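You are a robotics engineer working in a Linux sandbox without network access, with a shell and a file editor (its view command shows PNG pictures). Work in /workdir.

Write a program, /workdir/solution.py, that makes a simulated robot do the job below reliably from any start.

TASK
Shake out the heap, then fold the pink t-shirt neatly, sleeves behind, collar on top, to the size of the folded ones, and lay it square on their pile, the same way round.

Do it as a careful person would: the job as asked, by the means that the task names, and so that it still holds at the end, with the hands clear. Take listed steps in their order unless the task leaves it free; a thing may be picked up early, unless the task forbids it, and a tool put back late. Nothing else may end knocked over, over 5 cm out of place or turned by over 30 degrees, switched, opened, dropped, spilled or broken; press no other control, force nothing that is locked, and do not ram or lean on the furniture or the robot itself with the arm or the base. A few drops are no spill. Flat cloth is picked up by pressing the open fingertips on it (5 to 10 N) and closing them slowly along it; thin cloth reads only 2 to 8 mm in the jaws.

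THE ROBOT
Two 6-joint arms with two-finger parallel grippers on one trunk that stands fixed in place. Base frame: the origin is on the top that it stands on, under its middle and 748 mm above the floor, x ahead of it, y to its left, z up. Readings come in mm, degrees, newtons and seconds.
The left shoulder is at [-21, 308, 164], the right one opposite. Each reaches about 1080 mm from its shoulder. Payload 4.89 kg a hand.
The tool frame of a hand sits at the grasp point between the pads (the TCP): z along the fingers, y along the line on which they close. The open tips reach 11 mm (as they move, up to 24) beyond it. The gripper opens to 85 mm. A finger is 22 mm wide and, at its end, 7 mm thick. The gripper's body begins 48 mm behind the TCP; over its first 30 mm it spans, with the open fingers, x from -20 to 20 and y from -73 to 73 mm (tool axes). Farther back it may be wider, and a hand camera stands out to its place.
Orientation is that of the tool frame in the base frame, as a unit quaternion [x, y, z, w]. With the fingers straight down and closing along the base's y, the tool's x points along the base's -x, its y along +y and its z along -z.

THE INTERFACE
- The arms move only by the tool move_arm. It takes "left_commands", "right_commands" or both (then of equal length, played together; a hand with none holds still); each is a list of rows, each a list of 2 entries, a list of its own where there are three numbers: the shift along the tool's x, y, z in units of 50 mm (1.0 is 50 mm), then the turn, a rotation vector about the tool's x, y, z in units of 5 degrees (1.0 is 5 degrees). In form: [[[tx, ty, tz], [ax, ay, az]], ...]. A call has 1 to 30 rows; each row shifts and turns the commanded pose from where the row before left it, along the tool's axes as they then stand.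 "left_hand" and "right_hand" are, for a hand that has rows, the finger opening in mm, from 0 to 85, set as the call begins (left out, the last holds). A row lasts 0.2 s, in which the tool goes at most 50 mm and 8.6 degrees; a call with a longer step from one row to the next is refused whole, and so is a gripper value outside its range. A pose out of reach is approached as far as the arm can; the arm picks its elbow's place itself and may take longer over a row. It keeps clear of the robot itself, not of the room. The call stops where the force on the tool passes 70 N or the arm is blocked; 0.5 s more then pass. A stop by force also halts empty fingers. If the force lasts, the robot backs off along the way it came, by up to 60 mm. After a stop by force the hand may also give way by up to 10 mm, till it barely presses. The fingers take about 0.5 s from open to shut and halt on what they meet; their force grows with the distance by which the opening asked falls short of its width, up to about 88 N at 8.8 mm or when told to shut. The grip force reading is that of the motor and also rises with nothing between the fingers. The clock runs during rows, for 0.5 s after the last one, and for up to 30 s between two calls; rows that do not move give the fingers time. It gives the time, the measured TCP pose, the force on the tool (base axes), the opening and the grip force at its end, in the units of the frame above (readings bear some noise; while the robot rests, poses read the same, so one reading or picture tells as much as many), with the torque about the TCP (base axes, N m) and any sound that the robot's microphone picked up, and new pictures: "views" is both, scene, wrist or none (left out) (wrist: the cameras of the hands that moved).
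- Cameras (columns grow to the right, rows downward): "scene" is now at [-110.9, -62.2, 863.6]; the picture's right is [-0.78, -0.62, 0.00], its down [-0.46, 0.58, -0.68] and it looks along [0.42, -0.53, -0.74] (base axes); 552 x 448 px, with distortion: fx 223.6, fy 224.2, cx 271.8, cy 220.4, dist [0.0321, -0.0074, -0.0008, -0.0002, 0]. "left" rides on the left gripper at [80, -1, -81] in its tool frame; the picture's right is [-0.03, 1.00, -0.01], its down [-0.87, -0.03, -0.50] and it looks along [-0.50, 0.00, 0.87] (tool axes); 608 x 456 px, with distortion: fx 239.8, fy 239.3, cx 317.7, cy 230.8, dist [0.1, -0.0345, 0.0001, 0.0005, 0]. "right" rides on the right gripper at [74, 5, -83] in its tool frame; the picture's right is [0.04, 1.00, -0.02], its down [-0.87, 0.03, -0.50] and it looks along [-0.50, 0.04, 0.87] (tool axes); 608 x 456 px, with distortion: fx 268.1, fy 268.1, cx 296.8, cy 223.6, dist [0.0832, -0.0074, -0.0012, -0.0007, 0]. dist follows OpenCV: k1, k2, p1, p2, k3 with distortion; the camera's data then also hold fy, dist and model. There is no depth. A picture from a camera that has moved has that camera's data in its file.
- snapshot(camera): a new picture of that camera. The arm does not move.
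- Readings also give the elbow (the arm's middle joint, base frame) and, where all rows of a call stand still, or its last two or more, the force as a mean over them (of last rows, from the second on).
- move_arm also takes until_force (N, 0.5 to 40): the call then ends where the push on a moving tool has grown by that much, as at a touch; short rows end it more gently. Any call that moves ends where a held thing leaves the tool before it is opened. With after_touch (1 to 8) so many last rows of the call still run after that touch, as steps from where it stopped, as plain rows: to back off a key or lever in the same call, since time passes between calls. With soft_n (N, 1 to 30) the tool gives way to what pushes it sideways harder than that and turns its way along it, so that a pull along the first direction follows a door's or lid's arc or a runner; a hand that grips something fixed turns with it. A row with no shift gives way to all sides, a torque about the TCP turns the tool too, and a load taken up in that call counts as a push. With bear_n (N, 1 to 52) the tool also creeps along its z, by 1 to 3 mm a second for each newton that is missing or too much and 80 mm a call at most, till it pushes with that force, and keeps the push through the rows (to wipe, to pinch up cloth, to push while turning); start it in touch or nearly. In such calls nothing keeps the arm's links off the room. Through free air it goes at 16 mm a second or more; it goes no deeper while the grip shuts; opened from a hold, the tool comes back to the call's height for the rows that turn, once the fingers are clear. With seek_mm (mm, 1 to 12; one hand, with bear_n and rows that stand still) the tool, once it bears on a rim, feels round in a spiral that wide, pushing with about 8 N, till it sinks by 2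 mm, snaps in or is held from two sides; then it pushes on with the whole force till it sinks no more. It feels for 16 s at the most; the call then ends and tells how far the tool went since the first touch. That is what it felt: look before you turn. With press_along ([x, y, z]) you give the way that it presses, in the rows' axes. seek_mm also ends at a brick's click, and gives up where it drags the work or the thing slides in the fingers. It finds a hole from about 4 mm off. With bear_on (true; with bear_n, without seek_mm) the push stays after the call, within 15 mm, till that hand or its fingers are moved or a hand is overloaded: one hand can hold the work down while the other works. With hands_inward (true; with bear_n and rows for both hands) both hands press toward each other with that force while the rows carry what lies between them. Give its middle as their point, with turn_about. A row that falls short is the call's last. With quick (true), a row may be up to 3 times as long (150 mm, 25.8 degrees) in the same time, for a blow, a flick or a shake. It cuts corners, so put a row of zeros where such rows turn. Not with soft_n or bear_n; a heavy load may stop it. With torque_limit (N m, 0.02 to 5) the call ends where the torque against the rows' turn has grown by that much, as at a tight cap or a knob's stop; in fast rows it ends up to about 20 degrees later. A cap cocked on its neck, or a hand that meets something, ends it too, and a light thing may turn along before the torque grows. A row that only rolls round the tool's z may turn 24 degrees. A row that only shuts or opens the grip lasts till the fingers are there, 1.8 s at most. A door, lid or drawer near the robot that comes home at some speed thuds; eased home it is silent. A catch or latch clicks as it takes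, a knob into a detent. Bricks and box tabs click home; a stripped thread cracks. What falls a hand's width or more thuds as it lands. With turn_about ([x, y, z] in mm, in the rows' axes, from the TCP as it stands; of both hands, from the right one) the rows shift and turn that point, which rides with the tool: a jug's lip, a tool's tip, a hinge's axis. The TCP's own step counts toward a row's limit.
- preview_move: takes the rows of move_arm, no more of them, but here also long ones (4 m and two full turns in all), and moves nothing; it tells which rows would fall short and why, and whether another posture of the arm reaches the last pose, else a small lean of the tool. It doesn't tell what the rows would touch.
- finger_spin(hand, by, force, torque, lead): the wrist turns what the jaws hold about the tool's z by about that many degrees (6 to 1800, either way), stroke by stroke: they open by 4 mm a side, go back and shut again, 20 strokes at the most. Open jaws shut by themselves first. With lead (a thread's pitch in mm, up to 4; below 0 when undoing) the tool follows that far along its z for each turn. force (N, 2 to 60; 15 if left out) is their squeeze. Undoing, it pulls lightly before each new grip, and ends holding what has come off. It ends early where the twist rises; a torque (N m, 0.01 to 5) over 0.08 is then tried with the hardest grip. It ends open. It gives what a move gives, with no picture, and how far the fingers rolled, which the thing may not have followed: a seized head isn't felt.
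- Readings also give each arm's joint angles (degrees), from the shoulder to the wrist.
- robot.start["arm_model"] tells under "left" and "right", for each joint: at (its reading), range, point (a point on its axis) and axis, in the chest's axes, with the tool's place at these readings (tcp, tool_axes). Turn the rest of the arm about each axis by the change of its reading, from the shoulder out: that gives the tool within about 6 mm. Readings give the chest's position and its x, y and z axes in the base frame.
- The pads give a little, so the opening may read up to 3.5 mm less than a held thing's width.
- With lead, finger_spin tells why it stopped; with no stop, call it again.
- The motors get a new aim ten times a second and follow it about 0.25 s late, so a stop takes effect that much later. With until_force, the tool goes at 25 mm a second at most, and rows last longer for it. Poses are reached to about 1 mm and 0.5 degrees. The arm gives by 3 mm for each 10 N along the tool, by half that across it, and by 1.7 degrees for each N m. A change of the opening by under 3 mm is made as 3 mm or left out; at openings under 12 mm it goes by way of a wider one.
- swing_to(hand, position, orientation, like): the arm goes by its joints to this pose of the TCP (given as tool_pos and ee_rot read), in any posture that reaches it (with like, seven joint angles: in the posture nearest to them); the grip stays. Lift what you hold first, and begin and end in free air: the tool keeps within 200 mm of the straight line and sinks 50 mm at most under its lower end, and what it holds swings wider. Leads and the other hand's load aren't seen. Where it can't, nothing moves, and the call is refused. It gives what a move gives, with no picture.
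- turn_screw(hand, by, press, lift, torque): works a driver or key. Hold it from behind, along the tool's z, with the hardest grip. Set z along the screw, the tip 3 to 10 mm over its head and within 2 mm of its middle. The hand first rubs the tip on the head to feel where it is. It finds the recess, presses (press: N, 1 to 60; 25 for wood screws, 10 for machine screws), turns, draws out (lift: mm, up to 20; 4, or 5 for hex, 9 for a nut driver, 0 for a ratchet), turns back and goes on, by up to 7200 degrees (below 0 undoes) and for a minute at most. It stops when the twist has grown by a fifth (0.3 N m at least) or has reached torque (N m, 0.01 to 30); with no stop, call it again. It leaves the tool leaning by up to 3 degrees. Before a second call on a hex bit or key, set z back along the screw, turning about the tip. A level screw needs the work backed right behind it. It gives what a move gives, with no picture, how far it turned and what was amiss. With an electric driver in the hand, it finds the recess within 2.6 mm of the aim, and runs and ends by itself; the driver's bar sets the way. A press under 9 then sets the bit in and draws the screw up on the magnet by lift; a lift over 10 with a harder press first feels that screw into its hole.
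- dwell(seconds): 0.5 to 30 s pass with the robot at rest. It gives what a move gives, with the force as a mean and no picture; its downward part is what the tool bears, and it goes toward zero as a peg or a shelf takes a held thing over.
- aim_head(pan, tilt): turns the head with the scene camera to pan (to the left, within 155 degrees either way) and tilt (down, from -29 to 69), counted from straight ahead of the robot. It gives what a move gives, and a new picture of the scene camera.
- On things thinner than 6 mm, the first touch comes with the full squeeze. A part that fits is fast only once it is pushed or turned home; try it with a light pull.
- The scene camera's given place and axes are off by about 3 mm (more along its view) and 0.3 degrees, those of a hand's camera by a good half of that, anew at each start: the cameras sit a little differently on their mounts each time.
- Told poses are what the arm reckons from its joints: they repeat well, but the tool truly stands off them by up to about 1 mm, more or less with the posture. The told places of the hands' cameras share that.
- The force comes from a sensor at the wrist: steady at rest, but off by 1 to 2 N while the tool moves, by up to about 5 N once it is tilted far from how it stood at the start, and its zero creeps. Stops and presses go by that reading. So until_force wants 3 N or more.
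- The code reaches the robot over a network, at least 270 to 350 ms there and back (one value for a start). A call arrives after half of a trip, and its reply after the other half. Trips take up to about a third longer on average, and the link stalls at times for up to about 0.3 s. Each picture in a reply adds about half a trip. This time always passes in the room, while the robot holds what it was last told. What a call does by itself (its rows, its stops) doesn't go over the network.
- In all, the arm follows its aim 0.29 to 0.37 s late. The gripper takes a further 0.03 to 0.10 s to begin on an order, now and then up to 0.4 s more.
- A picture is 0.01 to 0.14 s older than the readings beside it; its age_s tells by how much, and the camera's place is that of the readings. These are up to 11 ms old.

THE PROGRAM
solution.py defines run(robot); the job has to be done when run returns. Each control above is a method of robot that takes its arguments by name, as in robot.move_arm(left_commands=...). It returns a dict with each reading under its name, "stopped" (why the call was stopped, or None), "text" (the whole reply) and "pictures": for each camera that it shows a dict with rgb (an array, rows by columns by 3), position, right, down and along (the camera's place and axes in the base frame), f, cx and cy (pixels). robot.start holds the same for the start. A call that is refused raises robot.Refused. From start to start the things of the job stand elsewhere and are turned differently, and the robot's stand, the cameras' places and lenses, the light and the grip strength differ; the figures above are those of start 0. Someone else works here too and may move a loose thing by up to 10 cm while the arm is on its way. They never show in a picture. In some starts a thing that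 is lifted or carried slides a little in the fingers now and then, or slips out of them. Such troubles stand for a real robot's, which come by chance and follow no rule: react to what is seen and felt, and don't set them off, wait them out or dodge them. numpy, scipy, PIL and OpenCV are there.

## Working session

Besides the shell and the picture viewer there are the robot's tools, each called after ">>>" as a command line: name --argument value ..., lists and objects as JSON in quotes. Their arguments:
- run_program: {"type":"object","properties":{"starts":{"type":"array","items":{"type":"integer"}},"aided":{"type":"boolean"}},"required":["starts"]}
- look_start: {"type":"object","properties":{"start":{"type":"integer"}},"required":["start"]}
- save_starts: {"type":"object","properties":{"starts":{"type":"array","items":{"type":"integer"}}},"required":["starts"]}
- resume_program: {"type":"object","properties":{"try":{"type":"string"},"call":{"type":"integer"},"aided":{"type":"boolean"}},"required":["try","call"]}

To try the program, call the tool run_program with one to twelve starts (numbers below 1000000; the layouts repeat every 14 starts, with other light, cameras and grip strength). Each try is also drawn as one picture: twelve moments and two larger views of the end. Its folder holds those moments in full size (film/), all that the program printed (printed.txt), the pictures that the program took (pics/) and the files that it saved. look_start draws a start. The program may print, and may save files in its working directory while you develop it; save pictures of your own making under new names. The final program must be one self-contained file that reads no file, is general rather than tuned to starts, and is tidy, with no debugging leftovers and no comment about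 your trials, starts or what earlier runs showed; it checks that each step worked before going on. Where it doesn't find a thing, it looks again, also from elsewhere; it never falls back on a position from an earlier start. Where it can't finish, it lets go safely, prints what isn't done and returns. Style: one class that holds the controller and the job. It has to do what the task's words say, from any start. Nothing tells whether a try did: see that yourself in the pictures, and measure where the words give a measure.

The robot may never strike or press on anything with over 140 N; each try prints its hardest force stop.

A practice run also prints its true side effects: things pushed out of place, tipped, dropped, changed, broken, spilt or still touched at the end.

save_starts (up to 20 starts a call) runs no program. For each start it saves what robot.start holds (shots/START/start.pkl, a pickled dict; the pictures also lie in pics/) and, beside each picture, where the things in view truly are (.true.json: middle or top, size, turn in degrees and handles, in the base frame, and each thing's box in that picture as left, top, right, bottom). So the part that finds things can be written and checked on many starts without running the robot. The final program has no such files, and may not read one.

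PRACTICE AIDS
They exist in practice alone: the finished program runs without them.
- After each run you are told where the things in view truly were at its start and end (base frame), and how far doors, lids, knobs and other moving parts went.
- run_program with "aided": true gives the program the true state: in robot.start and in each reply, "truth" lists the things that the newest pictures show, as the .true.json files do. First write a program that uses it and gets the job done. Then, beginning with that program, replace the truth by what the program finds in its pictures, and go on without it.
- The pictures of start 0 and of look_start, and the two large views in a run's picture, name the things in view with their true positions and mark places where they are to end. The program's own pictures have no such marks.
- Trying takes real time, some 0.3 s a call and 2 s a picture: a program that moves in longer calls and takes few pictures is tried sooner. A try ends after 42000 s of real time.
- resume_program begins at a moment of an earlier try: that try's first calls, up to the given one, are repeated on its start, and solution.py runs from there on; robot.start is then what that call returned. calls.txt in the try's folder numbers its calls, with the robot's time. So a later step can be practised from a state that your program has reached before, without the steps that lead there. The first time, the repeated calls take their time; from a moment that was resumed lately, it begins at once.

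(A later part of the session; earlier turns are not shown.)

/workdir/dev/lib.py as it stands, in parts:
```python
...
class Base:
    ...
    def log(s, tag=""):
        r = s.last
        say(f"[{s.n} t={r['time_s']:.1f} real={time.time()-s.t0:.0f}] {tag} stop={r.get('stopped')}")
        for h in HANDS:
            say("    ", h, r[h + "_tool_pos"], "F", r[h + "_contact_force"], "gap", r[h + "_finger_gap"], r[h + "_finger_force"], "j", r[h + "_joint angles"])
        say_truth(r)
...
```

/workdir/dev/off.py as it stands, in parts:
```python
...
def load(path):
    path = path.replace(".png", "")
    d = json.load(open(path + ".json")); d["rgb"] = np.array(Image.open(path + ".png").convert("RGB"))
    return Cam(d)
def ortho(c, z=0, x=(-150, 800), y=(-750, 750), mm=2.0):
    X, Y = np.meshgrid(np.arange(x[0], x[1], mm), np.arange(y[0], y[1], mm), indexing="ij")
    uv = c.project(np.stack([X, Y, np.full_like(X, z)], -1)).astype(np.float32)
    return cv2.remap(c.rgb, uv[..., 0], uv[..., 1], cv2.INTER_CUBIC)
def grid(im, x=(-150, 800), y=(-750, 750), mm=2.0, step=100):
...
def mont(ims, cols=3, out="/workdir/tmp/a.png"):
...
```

>>> run_program --starts '[2,7,1,4,5,9]' --aided true

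```text
start 2: the program ran to its end; ended at 36 s after 11 calls; force stops 1, the hardest at 122 N; side effects: none; picture: runs/005_start2/film.png
truly, at the start (base frame, mm): pink t-shirt middle [406.0, -269.0, 28.0], its own corners (two of the hem, then the upper outer ends) [[429.0, -345.0, -2.0], [404.0, -276.0, -2.0], [491.0, -198.0, -3.0], [344.0, -340.0, -3.0]], the middle of its top edge [409.0, -182.0, 1.0], 21% lying open
truly, at the end (base frame, mm): pink t-shirt middle [321.0, -96.0, 6.0], its own corners (two of the hem, then the upper outer ends) [[524.0, -207.0, -2.0], [453.0, 78.0, -2.0], [222.0, 102.0, 7.0], [265.0, -292.0, 12.0]], the middle of its top edge [342.0, -89.0, -2.0], 59% lying open
truly, parts that move: dressing up chest lid turns from 0 (shut) to 88 (open) degrees: -0 at the start, -0 to -0 on the way, -0 at the end

start 7: the program ran to its end; ended at 29 s after 10 calls; force stops 1, the hardest at 134 N; side effects: none; picture: runs/005_start7/film.png
truly, at the start (base frame, mm): pink t-shirt middle [423.0, -299.0, 26.0], its own corners (two of the hem, then the upper outer ends) [[422.0, -379.0, -5.0], [419.0, -306.0, -5.0], [524.0, -256.0, -5.0], [343.0, -349.0, -5.0]], the middle of its top edge [450.0, -217.0, -1.0], 21% lying open
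truly, at the end (base frame, mm): pink t-shirt middle [324.0, -35.0, 1.0], its own corners (two of the hem, then the upper outer ends) [[491.0, -214.0, -4.0], [517.0, 102.0, 0.0], [249.0, 179.0, 8.0], [282.0, -227.0, 5.0]], the middle of its top edge [332.0, -35.0, -5.0], 65% lying open
truly, parts that move: dressing up chest lid turns from 0 (shut) to 88 (open) degrees: 10.1 at the start, 10.1 to 10.1 on the way, 10.1 at the end

start 1: the program ran to its end; ended at 22 s after 10 calls; force stops 0; side effects: rainbow tee is still touched; picture: runs/005_start1/film.png
truly, at the start (base frame, mm): pink t-shirt middle [371.0, -324.0, 28.0], its own corners (two of the hem, then the upper outer ends) [[369.0, -403.0, -2.0], [366.0, -330.0, -2.0], [473.0, -282.0, -3.0], [289.0, -372.0, -3.0]], the middle of its top edge [400.0, -242.0, 1.0], 21% lying open
truly, at the end (base frame, mm): pink t-shirt middle [437.0, 35.0, 16.0], its own corners (two of the hem, then the upper outer ends) [[480.0, -120.0, 4.0], [441.0, -40.0, -1.0], [479.0, 223.0, 43.0], [343.0, -164.0, 5.0]], the middle of its top edge [329.0, 91.0, 4.0], 43% lying open; folded purple t-shirt middle [102.0, 216.0, 6.0]; folded yellow t-shirt middle [96.0, 221.0, 26.0]

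start 4: the program ran to its end; ended at 22 s after 10 calls; force stops 0; side effects: rainbow tee is still touched; picture: runs/005_start4/film.png
truly, at the start (base frame, mm): pink t-shirt middle [305.0, -340.0, 32.0], its own corners (two of the hem, then the upper outer ends) [[322.0, -417.0, 1.0], [302.0, -347.0, 1.0], [394.0, -274.0, 1.0], [238.0, -407.0, 1.0]], the middle of its top edge [313.0, -253.0, 5.0], 21% lying open
truly, at the end (base frame, mm): pink t-shirt middle [512.0, 8.0, 18.0], its own corners (two of the hem, then the upper outer ends) [[491.0, -151.0, 2.0], [489.0, -54.0, 1.0], [618.0, 185.0, 47.0], [342.0, -132.0, 2.0]], the middle of its top edge [453.0, 102.0, 2.0], 42% lying open

start 5: the program ran to its end; ended at 33 s after 12 calls; force stops 0; side effects: none; picture: runs/005_start5/film.png
truly, at the start (base frame, mm): pink t-shirt middle [375.0, -337.0, 30.0], its own corners (two of the hem, then the upper outer ends) [[378.0, -416.0, -1.0], [372.0, -344.0, -1.0], [475.0, -290.0, -1.0], [297.0, -390.0, -1.0]], the middle of its top edge [400.0, -254.0, 3.0], 21% lying open
truly, at the end (base frame, mm): pink t-shirt middle [414.0, -58.0, 10.0], its own corners (two of the hem, then the upper outer ends) [[514.0, -258.0, 3.0], [452.0, -99.0, -1.0], [437.0, 187.0, 12.0], [378.0, -257.0, 6.0]], the middle of its top edge [490.0, -35.0, 0.0], 44% lying open

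start 9: the program ran to its end; ended at 11 s after 4 calls; force stops 0; side effects: none; picture: runs/005_start9/film.png
truly, at the start (base frame, mm): pink t-shirt middle [326.0, -348.0, 22.0], its own corners (two of the hem, then the upper outer ends) [[357.0, -421.0, -8.0], [325.0, -355.0, -8.0], [402.0, -268.0, -9.0], [272.0, -426.0, -9.0]], the middle of its top edge [318.0, -261.0, -5.0], 21% lying open
truly, at the end (base frame, mm): pink t-shirt middle [397.0, -180.0, 11.0], its own corners (two of the hem, then the upper outer ends) [[475.0, -242.0, -8.0], [426.0, -185.0, -3.0], [401.0, -87.0, -9.0], [396.0, -356.0, -7.0]], the middle of its top edge [299.0, -161.0, -6.0], 28% lying open; folded yellow t-shirt middle [113.0, 210.0, 20.0]; folded purple t-shirt middle [120.0, 205.0, 0.0]
```

```bash
cd /workdir/runs; cat 005_start2/log.txt | cut -c1-170; grep -A3 "stop=[^N]" 005_start7/log.txt; ls 005_start2/pics | grep png | tr '\n' ' '
```

```text
[1 t=1.6 real=2] aim_head  stop=None
     left [557.9, -56.4, 315.3] F [0.0, 0.2, 0.3] gap 85.3 0.0 j [32.5, 25.7, 0.0, 62.8, 88.4, 90.0, 32.5]
     right [350.8, -437.7, 281.7] F [-0.1, 0.2, 0.2] gap 85.3 0.0 j [-30.9, -33.3, 0.0, 122.6, 89.3, 90.0, -30.9]
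      T c [406, -269, 28] own [[429, -345, -2], [404, -276, -2], [491, -198, -3], [344, -340, -3]] neck [409, -182, 1] open 0.21 top 107.0 {}
[2 t=4.8 real=12] move_arm  stop=None
     left [491.0, -198.2, 29.5] F [-0.3, 0.3, 0.3] gap 45.2 0.2 j [44.9, 45.0, 0.0, 74.6, 119.6, 90.0, 89.8]
     right [338.4, -339.4, 29.2] F [0.0, 0.2, 0.8] gap 45.2 0.1 j [-11.4, -11.3, 0.0, 153.4, 141.9, 90.0, -11.4]
      T c [406, -269, 27] own [[429, -345, -2], [404, -276, -2], [490, -198, -3], [344, -340, -3]] neck [409, -182, 1] open 0.21 top 106.0 {}
[3 t=6.8 real=50] move_arm press stop=None
     left [491.2, -198.7, 20.0] F [-0.7, 1.0, 9.2] gap 45.5 2.0 j [44.9, 45.8, 0.0, 74.6, 120.3, 90.0, 89.8]
     right [338.4, -339.5, 22.4] F [-1.1, -0.3, 5.9] gap 45.2 0.3 j [-11.6, -9.7, 0.0, 154.1, 144.4, 89.8, -11.7]
      T c [406, -269, 26] own [[429, -345, -2], [404, -276, -2], [491, -198, -3], [344, -340, -3]] neck [409, -182, 1] open 0.21 top 105.0 {}
[4 t=13.2 real=215] move_arm shut stop=None
     left [491.5, -198.4, 22.3] F [-1.7, 1.7, 7.2] gap 3.9 57.4 j [44.8, 45.6, 0.0, 74.6, 120.1, 89.9, 89.8]
     right [338.7, -339.6, 24.6] F [1.0, 1.7, 6.7] gap 6.8 7.4 j [-11.7, -10.3, 0.0, 154.0, 143.8, 89.8, -11.8]
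      T c [410, -273, 25] own [[429, -346, -2], [406, -277, -2], [490, -200, 8], [350, -341, 3]] neck [406, -183, 1] open 0.2 top 102.0 {}
[5 t=17.4 real=298] move_arm  stop=None
     left [449.0, 99.6, 516.3] F [0.3, -2.2, -0.9] gap 3.9 57.9 j [24.1, 4.4, 0.0, 59.8, 64.2, 90.0, 24.3]
     right [451.1, -277.3, 516.6] F [-0.1, 2.5, -0.7] gap 6.8 6.4 j [1.2, -7.7, 0.0, 71.4, 63.6, 89.9, 1.0]
      T c [457, -101, 424] own [[503, -218, 236], [414, 23, 274], [446, 99, 502], [462, -279, 495]] neck [443, -100, 392] open 0.18 top 512.0 {}
[6 t=19.1 real=328] move_arm  stop=None
     left [450.4, 138.0, 519.3] F [0.8, -9.7, -0.4] gap 3.9 57.7 j [19.5, 1.3, 0.0, 62.7, 64.1, 89.7, 20.0]
     right [450.6, -275.7, 516.3] F [-0.7, 9.2, -0.4] gap 7.3 8.7 j [1.4, -7.7, 0.0, 71.4, 63.5, 89.8, 1.4]
      T c [458, -83, 435] own [[485, -197, 249], [436, 40, 284], [447, 138, 505], [462, -277, 495]] neck [461, -80, 413] open 0.17 top 517.0 {}
[7 t=21.9 real=375] move_arm  stop=None
     left [450.2, 137.9, 540.1] F [1.0, -8.9, -0.9] gap 3.9 57.6 j [19.6, 2.8, 0.0, 57.7, 60.6, 89.7, 20.1]
     right [449.7, -275.4, 539.9] F [-1.0, 9.5, -0.6] gap 6.8 8.5 j [1.4, -6.2, 0.0, 66.2, 59.8, 89.8, 1.2]
      T c [457, -84, 457] own [[488, -200, 273], [417, 42, 306], [447, 138, 526], [461, -277, 518]] neck [463, -80, 436] open 0.17 top 539.0 {}
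[8 t=24.4 real=418] move_arm  stop=stopped in row 6 (left hand): the force on the tool passed its limit at 122 N (the readings are from after the stop); the commanded pos
     left [661.7, 134.1, 456.8] F [-1.6, -6.9, -1.6] gap 3.9 58.0 j [13.6, 26.5, 0.0, 40.3, 67.2, 89.3, 14.9]
     right [666.7, -274.9, 456.2] F [-0.2, 7.4, -1.0] gap 6.8 7.6 j [0.8, 19.8, 0.0, 50.0, 69.0, 89.4, 0.4]
      T c [674, -85, 371] own [[717, -211, 186], [628, 44, 218], [659, 134, 442], [678, -276, 434]] neck [676, -82, 349] open 0.2 top 454.0 {}
[9 t=29.2 real=482] move_arm  stop=None
     left [261.6, 142.7, 45.9] F [1.6, -10.5, -0.7] gap 3.9 57.8 j [30.5, -5.5, 0.0, 145.5, 140.7, 89.3, 31.9]
     right [260.7, -277.7, 44.7] F [-0.5, 11.4, 0.1] gap 7.3 9.4 j [1.3, -26.5, 0.0, 157.5, 130.4, 89.2, 0.8]
      T c [317, -81, 12] own [[512, -204, -2], [459, 76, -2], [259, 142, 31], [272, -279, 23]] neck [329, -77, -2] open 0.57 top 44.0 {}
[10 t=31.6 real=513] move_arm grip stop=None
     left [261.4, 142.4, 45.6] F [-0.2, 0.4, -0.3] gap 60.1 0.0 j [30.5, -5.4, 0.0, 145.5, 140.8, 89.3, 31.7]
     right [260.8, -277.7, 44.8] F [-0.2, -0.1, 0.0] gap 60.3 0.1 j [1.2, -26.5, 0.0, 157.4, 130.2, 89.1, 0.5]
      T c [322, -96, 6] own [[524, -207, -2], [453, 78, -2], [222, 102, 7], [267, -288, 15]] neck [342, -89, -2] open 0.59 top 41.0 {}
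[11 t=35.4 real=529] move_arm  stop=None
     left [399.4, 347.7, 402.5] F [-0.4, 0.4, -0.7] gap 60.1 0.0 j [-10.4, -22.4, 0.0, 99.6, 77.4, 90.4, -10.2]
     right [479.9, -58.5, 477.3] F [-0.2, -0.8, 0.1] gap 60.3 0.1 j [23.4, 22.2, 0.0, 40.6, 44.5, 82.7, 22.7]
      T c [321, -96, 6] own [[524, -207, -2], [453, 78, -2], [222, 102, 7], [265, -292, 12]] neck [342, -89, -2] open 0.59 top 40.0 {}
[7 t=17.0 real=251] move_arm  stop=stopped in row 6 (left hand): the force on the tool passed its limit at 134 N (the readings are from after the stop); the commanded pose is now the measured one
     left [651.1, 136.1, 460.0] F [0.1, -6.7, 0.4] gap 2.7 41.7 j [13.7, 24.3, 0.0, 43.4, 68.7, 89.5, -75.9]
     right [657.5, -274.4, 457.0] F [-0.2, 7.7, -1.1] gap 4.4 34.2 j [0.8, 18.2, 0.0, 52.1, 69.7, 89.3, 0.2]
      T c [671, -87, 362] own [[710, -226, 178], [682, 67, 182], [652, 145, 441], [665, -274, 441]] neck [659, -81, 348] open 0.19 top 453.0 {}
000_left.png 000_right.png 000_scene.png 001_scene.png 003_left.png 003_right.png 005_left.png 005_right.png 007_left.png 007_right.png 007_scene.png 008_scene.png 009_scene.png 010_scene.png 011_scene.png 013_left.png 013_right.png 013_scene.png 
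```

View /workdir/runs/005_start2/film.png

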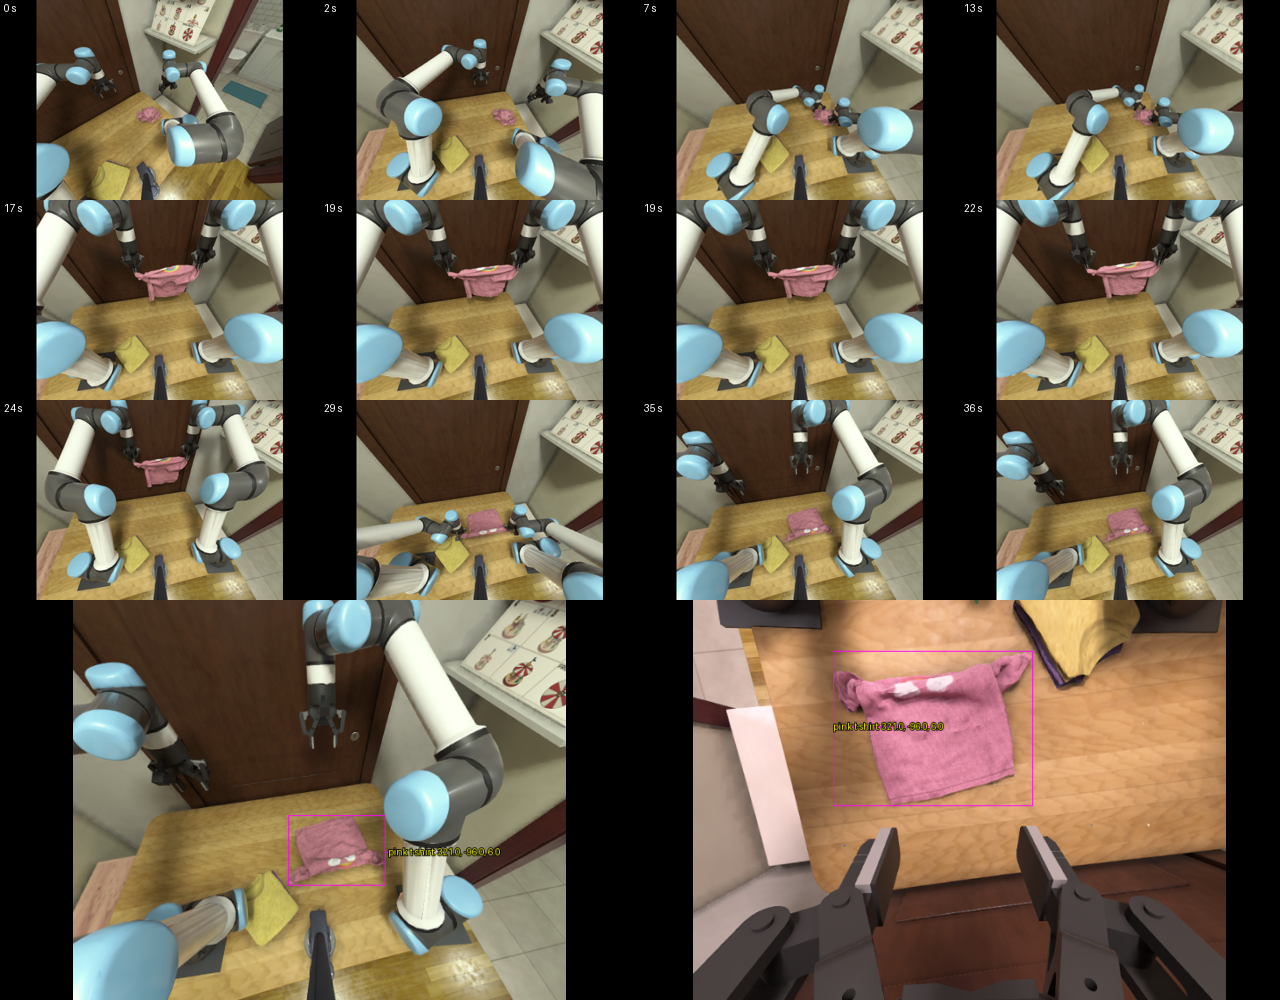

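```bash
cd /workdir/dev; for k in 7 1 4 5 9; do ls ../runs/005_start$k/pics | grep png | tr '\n' ' '; echo; done; python3 -c "
from off import *
kw=dict(x=(130,700),y=(-450,300),mm=1.25)
ims=[]
for k in (2,7,1,4,5,9):
    f=sorted(glob.glob(f'../runs/005_start{k}/pics/*right.png'))[-1]
    ims.append(grid(ortho(load(f),z=0,**kw),**kw))
mont(ims)
"; grep -h "^\[\|T c" ../runs/005_start1/log.txt ../runs/005_start5/log.txt | cut -c1-150
```

```text
000_left.png 000_right.png 000_scene.png 001_scene.png 003_left.png 003_right.png 004_left.png 004_right.png 006_left.png 006_right.png 006_scene.png 007_scene.png 008_scene.png 009_scene.png 011_left.png 011_right.png 011_scene.png 
000_left.png 000_right.png 000_scene.png 001_scene.png 004_left.png 006_left.png 007_left.png 007_right.png 007_scene.png 008_left.png 008_right.png 008_scene.png 009_left.png 009_right.png 009_scene.png 010_left.png 010_right.png 010_scene.png 011_left.png 011_right.png 011_scene.png 
000_left.png 000_right.png 000_scene.png 001_scene.png 005_left.png 006_left.png 007_left.png 007_right.png 007_scene.png 008_left.png 008_right.png 008_scene.png 009_left.png 009_right.png 009_scene.png 010_left.png 010_right.png 010_scene.png 011_left.png 011_right.png 011_scene.png 
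000_left.png 000_right.png 000_scene.png 001_scene.png 005_right.png 006_right.png 007_left.png 007_right.png 007_scene.png 009_left.png 014_right.png 014_scene.png 
000_left.png 000_right.png 000_scene.png 001_scene.png 005_right.png 005_scene.png 
[1 t=1.6 real=2] aim_head  stop=None
      T c [371, -324, 28] own [[369, -403, -2], [366, -330, -2], [473, -282, -3], [289, -372, -3]] neck [400, -242, 1] open 0.21 top 107.0 {}
[2 t=3.5 real=4] move_arm  stop=None
      T c [371, -324, 28] own [[369, -403, -2], [366, -330, -2], [473, -282, -3], [289, -372, -3]] neck [400, -242, 1] open 0.21 top 107.0 {}
[3 t=6.5 real=12] move_arm  stop=None
      T c [371, -324, 28] own [[369, -403, -2], [366, -330, -2], [473, -283, -3], [289, -372, -3]] neck [400, -242, 1] open 0.21 top 108.0 {}
[4 t=8.5 real=39] move_arm press stop=None
      T c [371, -324, 28] own [[369, -403, -2], [367, -330, -2], [472, -283, -3], [289, -372, -3]] neck [400, -242, 1] open 0.21 top 107.0 {}
[5 t=10.5 real=78] move_arm shut stop=None
      T c [375, -322, 27] own [[369, -403, -2], [369, -330, -3], [479, -288, -1], [289, -372, -3]] neck [400, -240, 1] open 0.21 top 106.0 {}
[6 t=12.7 real=121] move_arm  stop=None
      T c [393, -279, 26] own [[382, -399, -2], [385, -325, -2], [478, -166, 40], [291, -369, -3]] neck [383, -197, 1] open 0.26 top 96.0 {}
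[7 t=15.0 real=160] move_arm  stop=None
      T c [407, -221, 19] own [[401, -380, 1], [393, -298, -1], [479, -47, 43], [298, -352, -3]] neck [361, -157, -1] open 0.33 top 70.0 {}
[8 t=17.2 real=196] move_arm  stop=None
      T c [423, -140, 17] own [[448, -297, 3], [419, -215, -1], [478, 43, 44], [306, -320, 4]] neck [334, -76, 12] open 0.4 top 71.0 {}
[9 t=19.3 real=225] move_arm  stop=None
      T c [431, -54, 16] own [[468, -210, 4], [432, -129, -1], [479, 133, 44], [328, -247, 5]] neck [329, 8, 3] open 0.43 top 70.0 {}
[10 t=21.5 real=252] move_arm  stop=None
      T c [436, 35, 16] own [[480, -120, 4], [441, -40, -1], [478, 223, 43], [343, -164, 5]] neck [329, 91, 4] open 0.43 top 70.0 {}
[1 t=1.5 real=2] aim_head  stop=None
      T c [375, -337, 30] own [[378, -416, -1], [372, -344, -1], [475, -290, -1], [297, -390, -1]] neck [400, -254, 3] open 0.21 top 109.0 {}
[2 t=4.4 real=4] move_arm  stop=None
      T c [375, -337, 30] own [[378, -416, -1], [372, -344, -1], [475, -290, -1], [297, -390, -1]] neck [400, -254, 3] open 0.21 top 109.0 {}
[3 t=7.3 real=12] move_arm  stop=None
      T c [376, -337, 29] own [[378, -416, -1], [372, -344, -1], [475, -290, -1], [297, -390, -1]] neck [400, -254, 3] open 0.2 top 109.0 {}
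[4 t=9.3 real=43] move_arm press stop=None
      T c [376, -337, 29] own [[378, -416, -1], [372, -344, -1], [475, -290, -1], [297, -390, -1]] neck [401, -254, 3] open 0.21 top 109.0 {}
[5 t=11.0 real=77] move_arm shut stop=None
      T c [379, -338, 29] own [[378, -416, -1], [374, -343, -1], [473, -291, 6], [297, -390, -1]] neck [401, -253, 3] open 0.2 top 108.0 {}
[6 t=14.9 real=145] move_arm  stop=None
      T c [404, -263, 356] own [[503, -288, 146], [320, -204, 308], [425, -253, 597], [368, -278, 158]] neck [404, -363, 397] open 0.12 top 614.0 {}
[7 t=18.1 real=190] move_arm  stop=None
      T c [403, -262, 380] own [[486, -279, 165], [452, -210, 314], [428, -252, 622], [357, -283, 184]] neck [456, -329, 416] open 0.11 top 639.0 {}
[8] snap left 
      T c [404, -263, 380] own [[487, -268, 165], [456, -221, 314], [428, -252, 622], [360, -286, 184]] neck [460, -325, 415] open 0.11 top 639.0 {}
[9 t=25.4 real=279] move_arm  stop=None
      T c [407, -204, 22] own [[494, -380, 0], [456, -217, -1], [428, -1, 61], [338, -363, 0]] neck [483, -204, 14] open 0.35 top 80.0 {}
[10 t=27.4 real=309] move_arm  stop=None
      T c [413, -57, 11] own [[514, -258, 3], [451, -99, 0], [429, 180, 26], [378, -258, 7]] neck [490, -34, 1] open 0.43 top 45.0 {}
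[11 t=28.9 real=324] move_arm grip stop=None
      T c [414, -58, 10] own [[514, -258, 3], [452, -99, -1], [443, 181, 16], [378, -257, 6]] neck [490, -35, 0] open 0.43 top 36.0 {}
[12 t=32.5 real=337] move_arm  stop=None
      T c [414, -58, 10] own [[514, -258, 3], [452, -99, -1], [437, 187, 12], [378, -257, 6]] neck [490, -35, 0] open 0.44 top 34.0 {}
```

View /workdir/tmp/a.png

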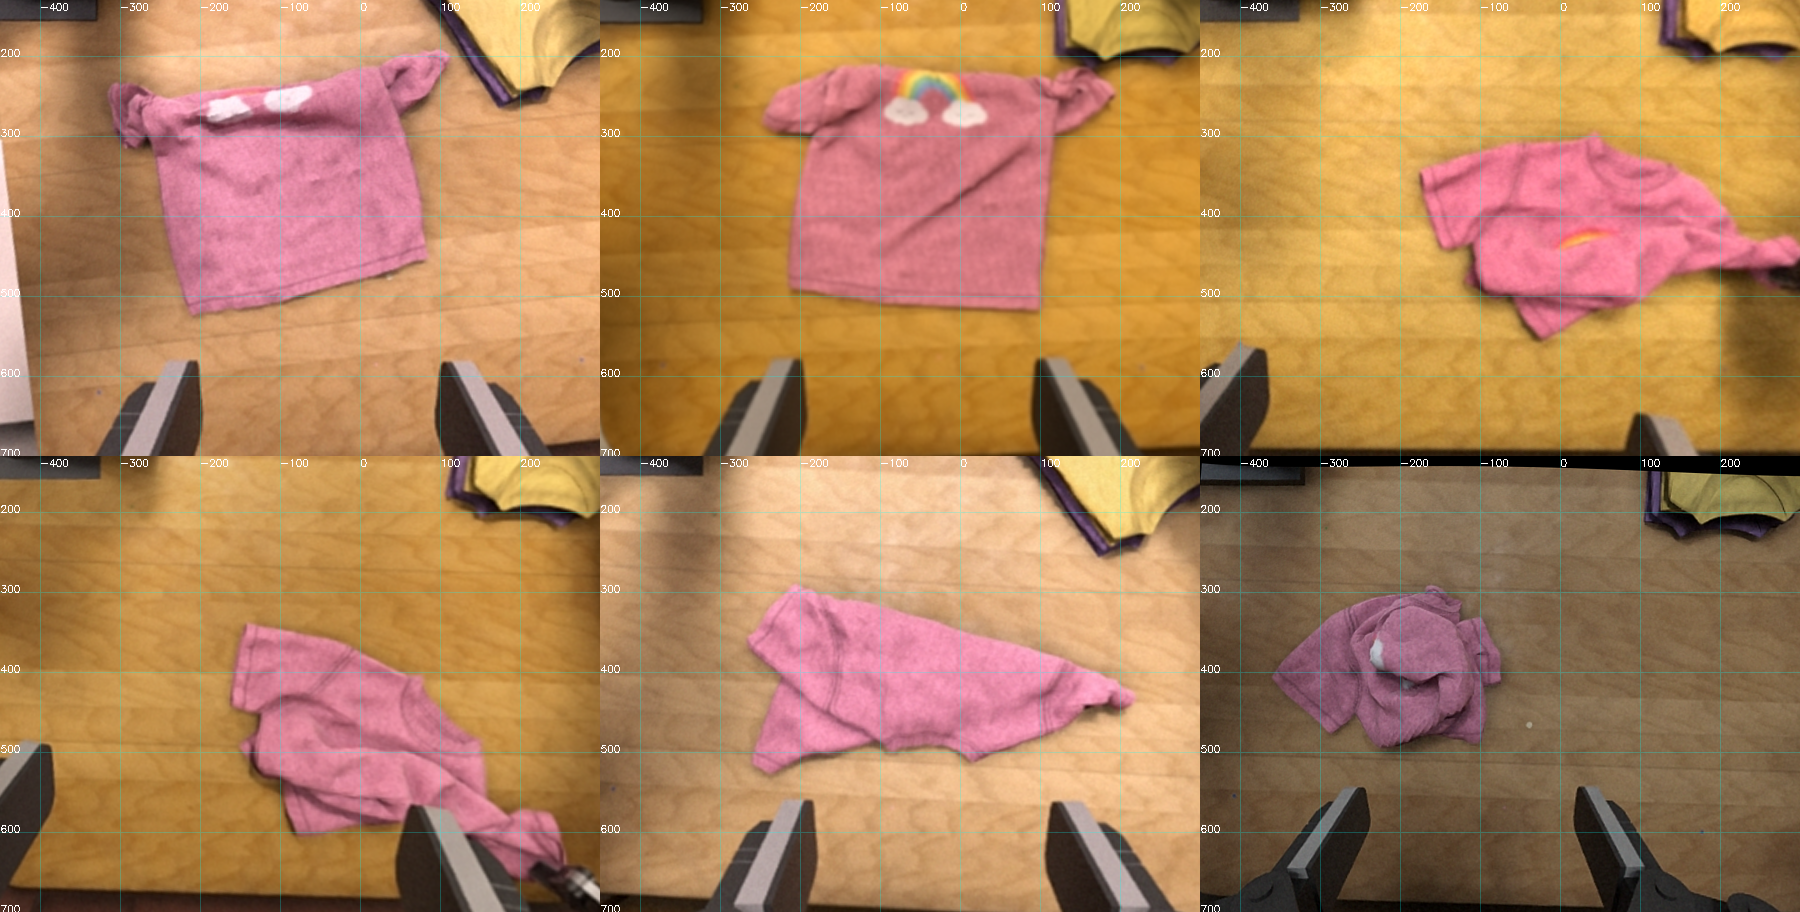

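```bash
cd /workdir/dev; python3 -c "
from off import *
ims=[]
kw=dict(x=(-120,520),y=(-600,500),mm=3.6)
for i in range(1,13):
    o=ortho(load(f'../runs/004_start{i}/pics/001_left'),z=20,**kw)
    L=np.log(cv2.GaussianBlur(o.astype(np.float32),(0,0),1)+8)
    a=L[...,1]-L[...,0]; b=L[...,2]-L[...,1]
    ma,mb=np.median(a[110:170,120:250]),np.median(b[110:170,120:250])
    print(i,round(float(ma),2),round(float(mb),2),end='; ')
    ims+=[o,np.clip(128+(a-ma)*500,0,255).astype(np.uint8),np.clip(128+(b-mb)*200,0,255).astype(np.uint8)]
mont(ims,6)
"
```

```text
1 -0.17 -0.66; 2 -0.25 -0.38; 3 -0.25 -0.92; 4 -0.27 -0.73; 5 -0.04 -0.41; 6 -0.26 -0.26; 7 -0.21 -0.8; 8 -0.21 -0.29; 9 -0.24 -0.35; 10 -0.34 -0.57; 11 -0.41 -0.27; 12 -0.15 -0.39; 
```

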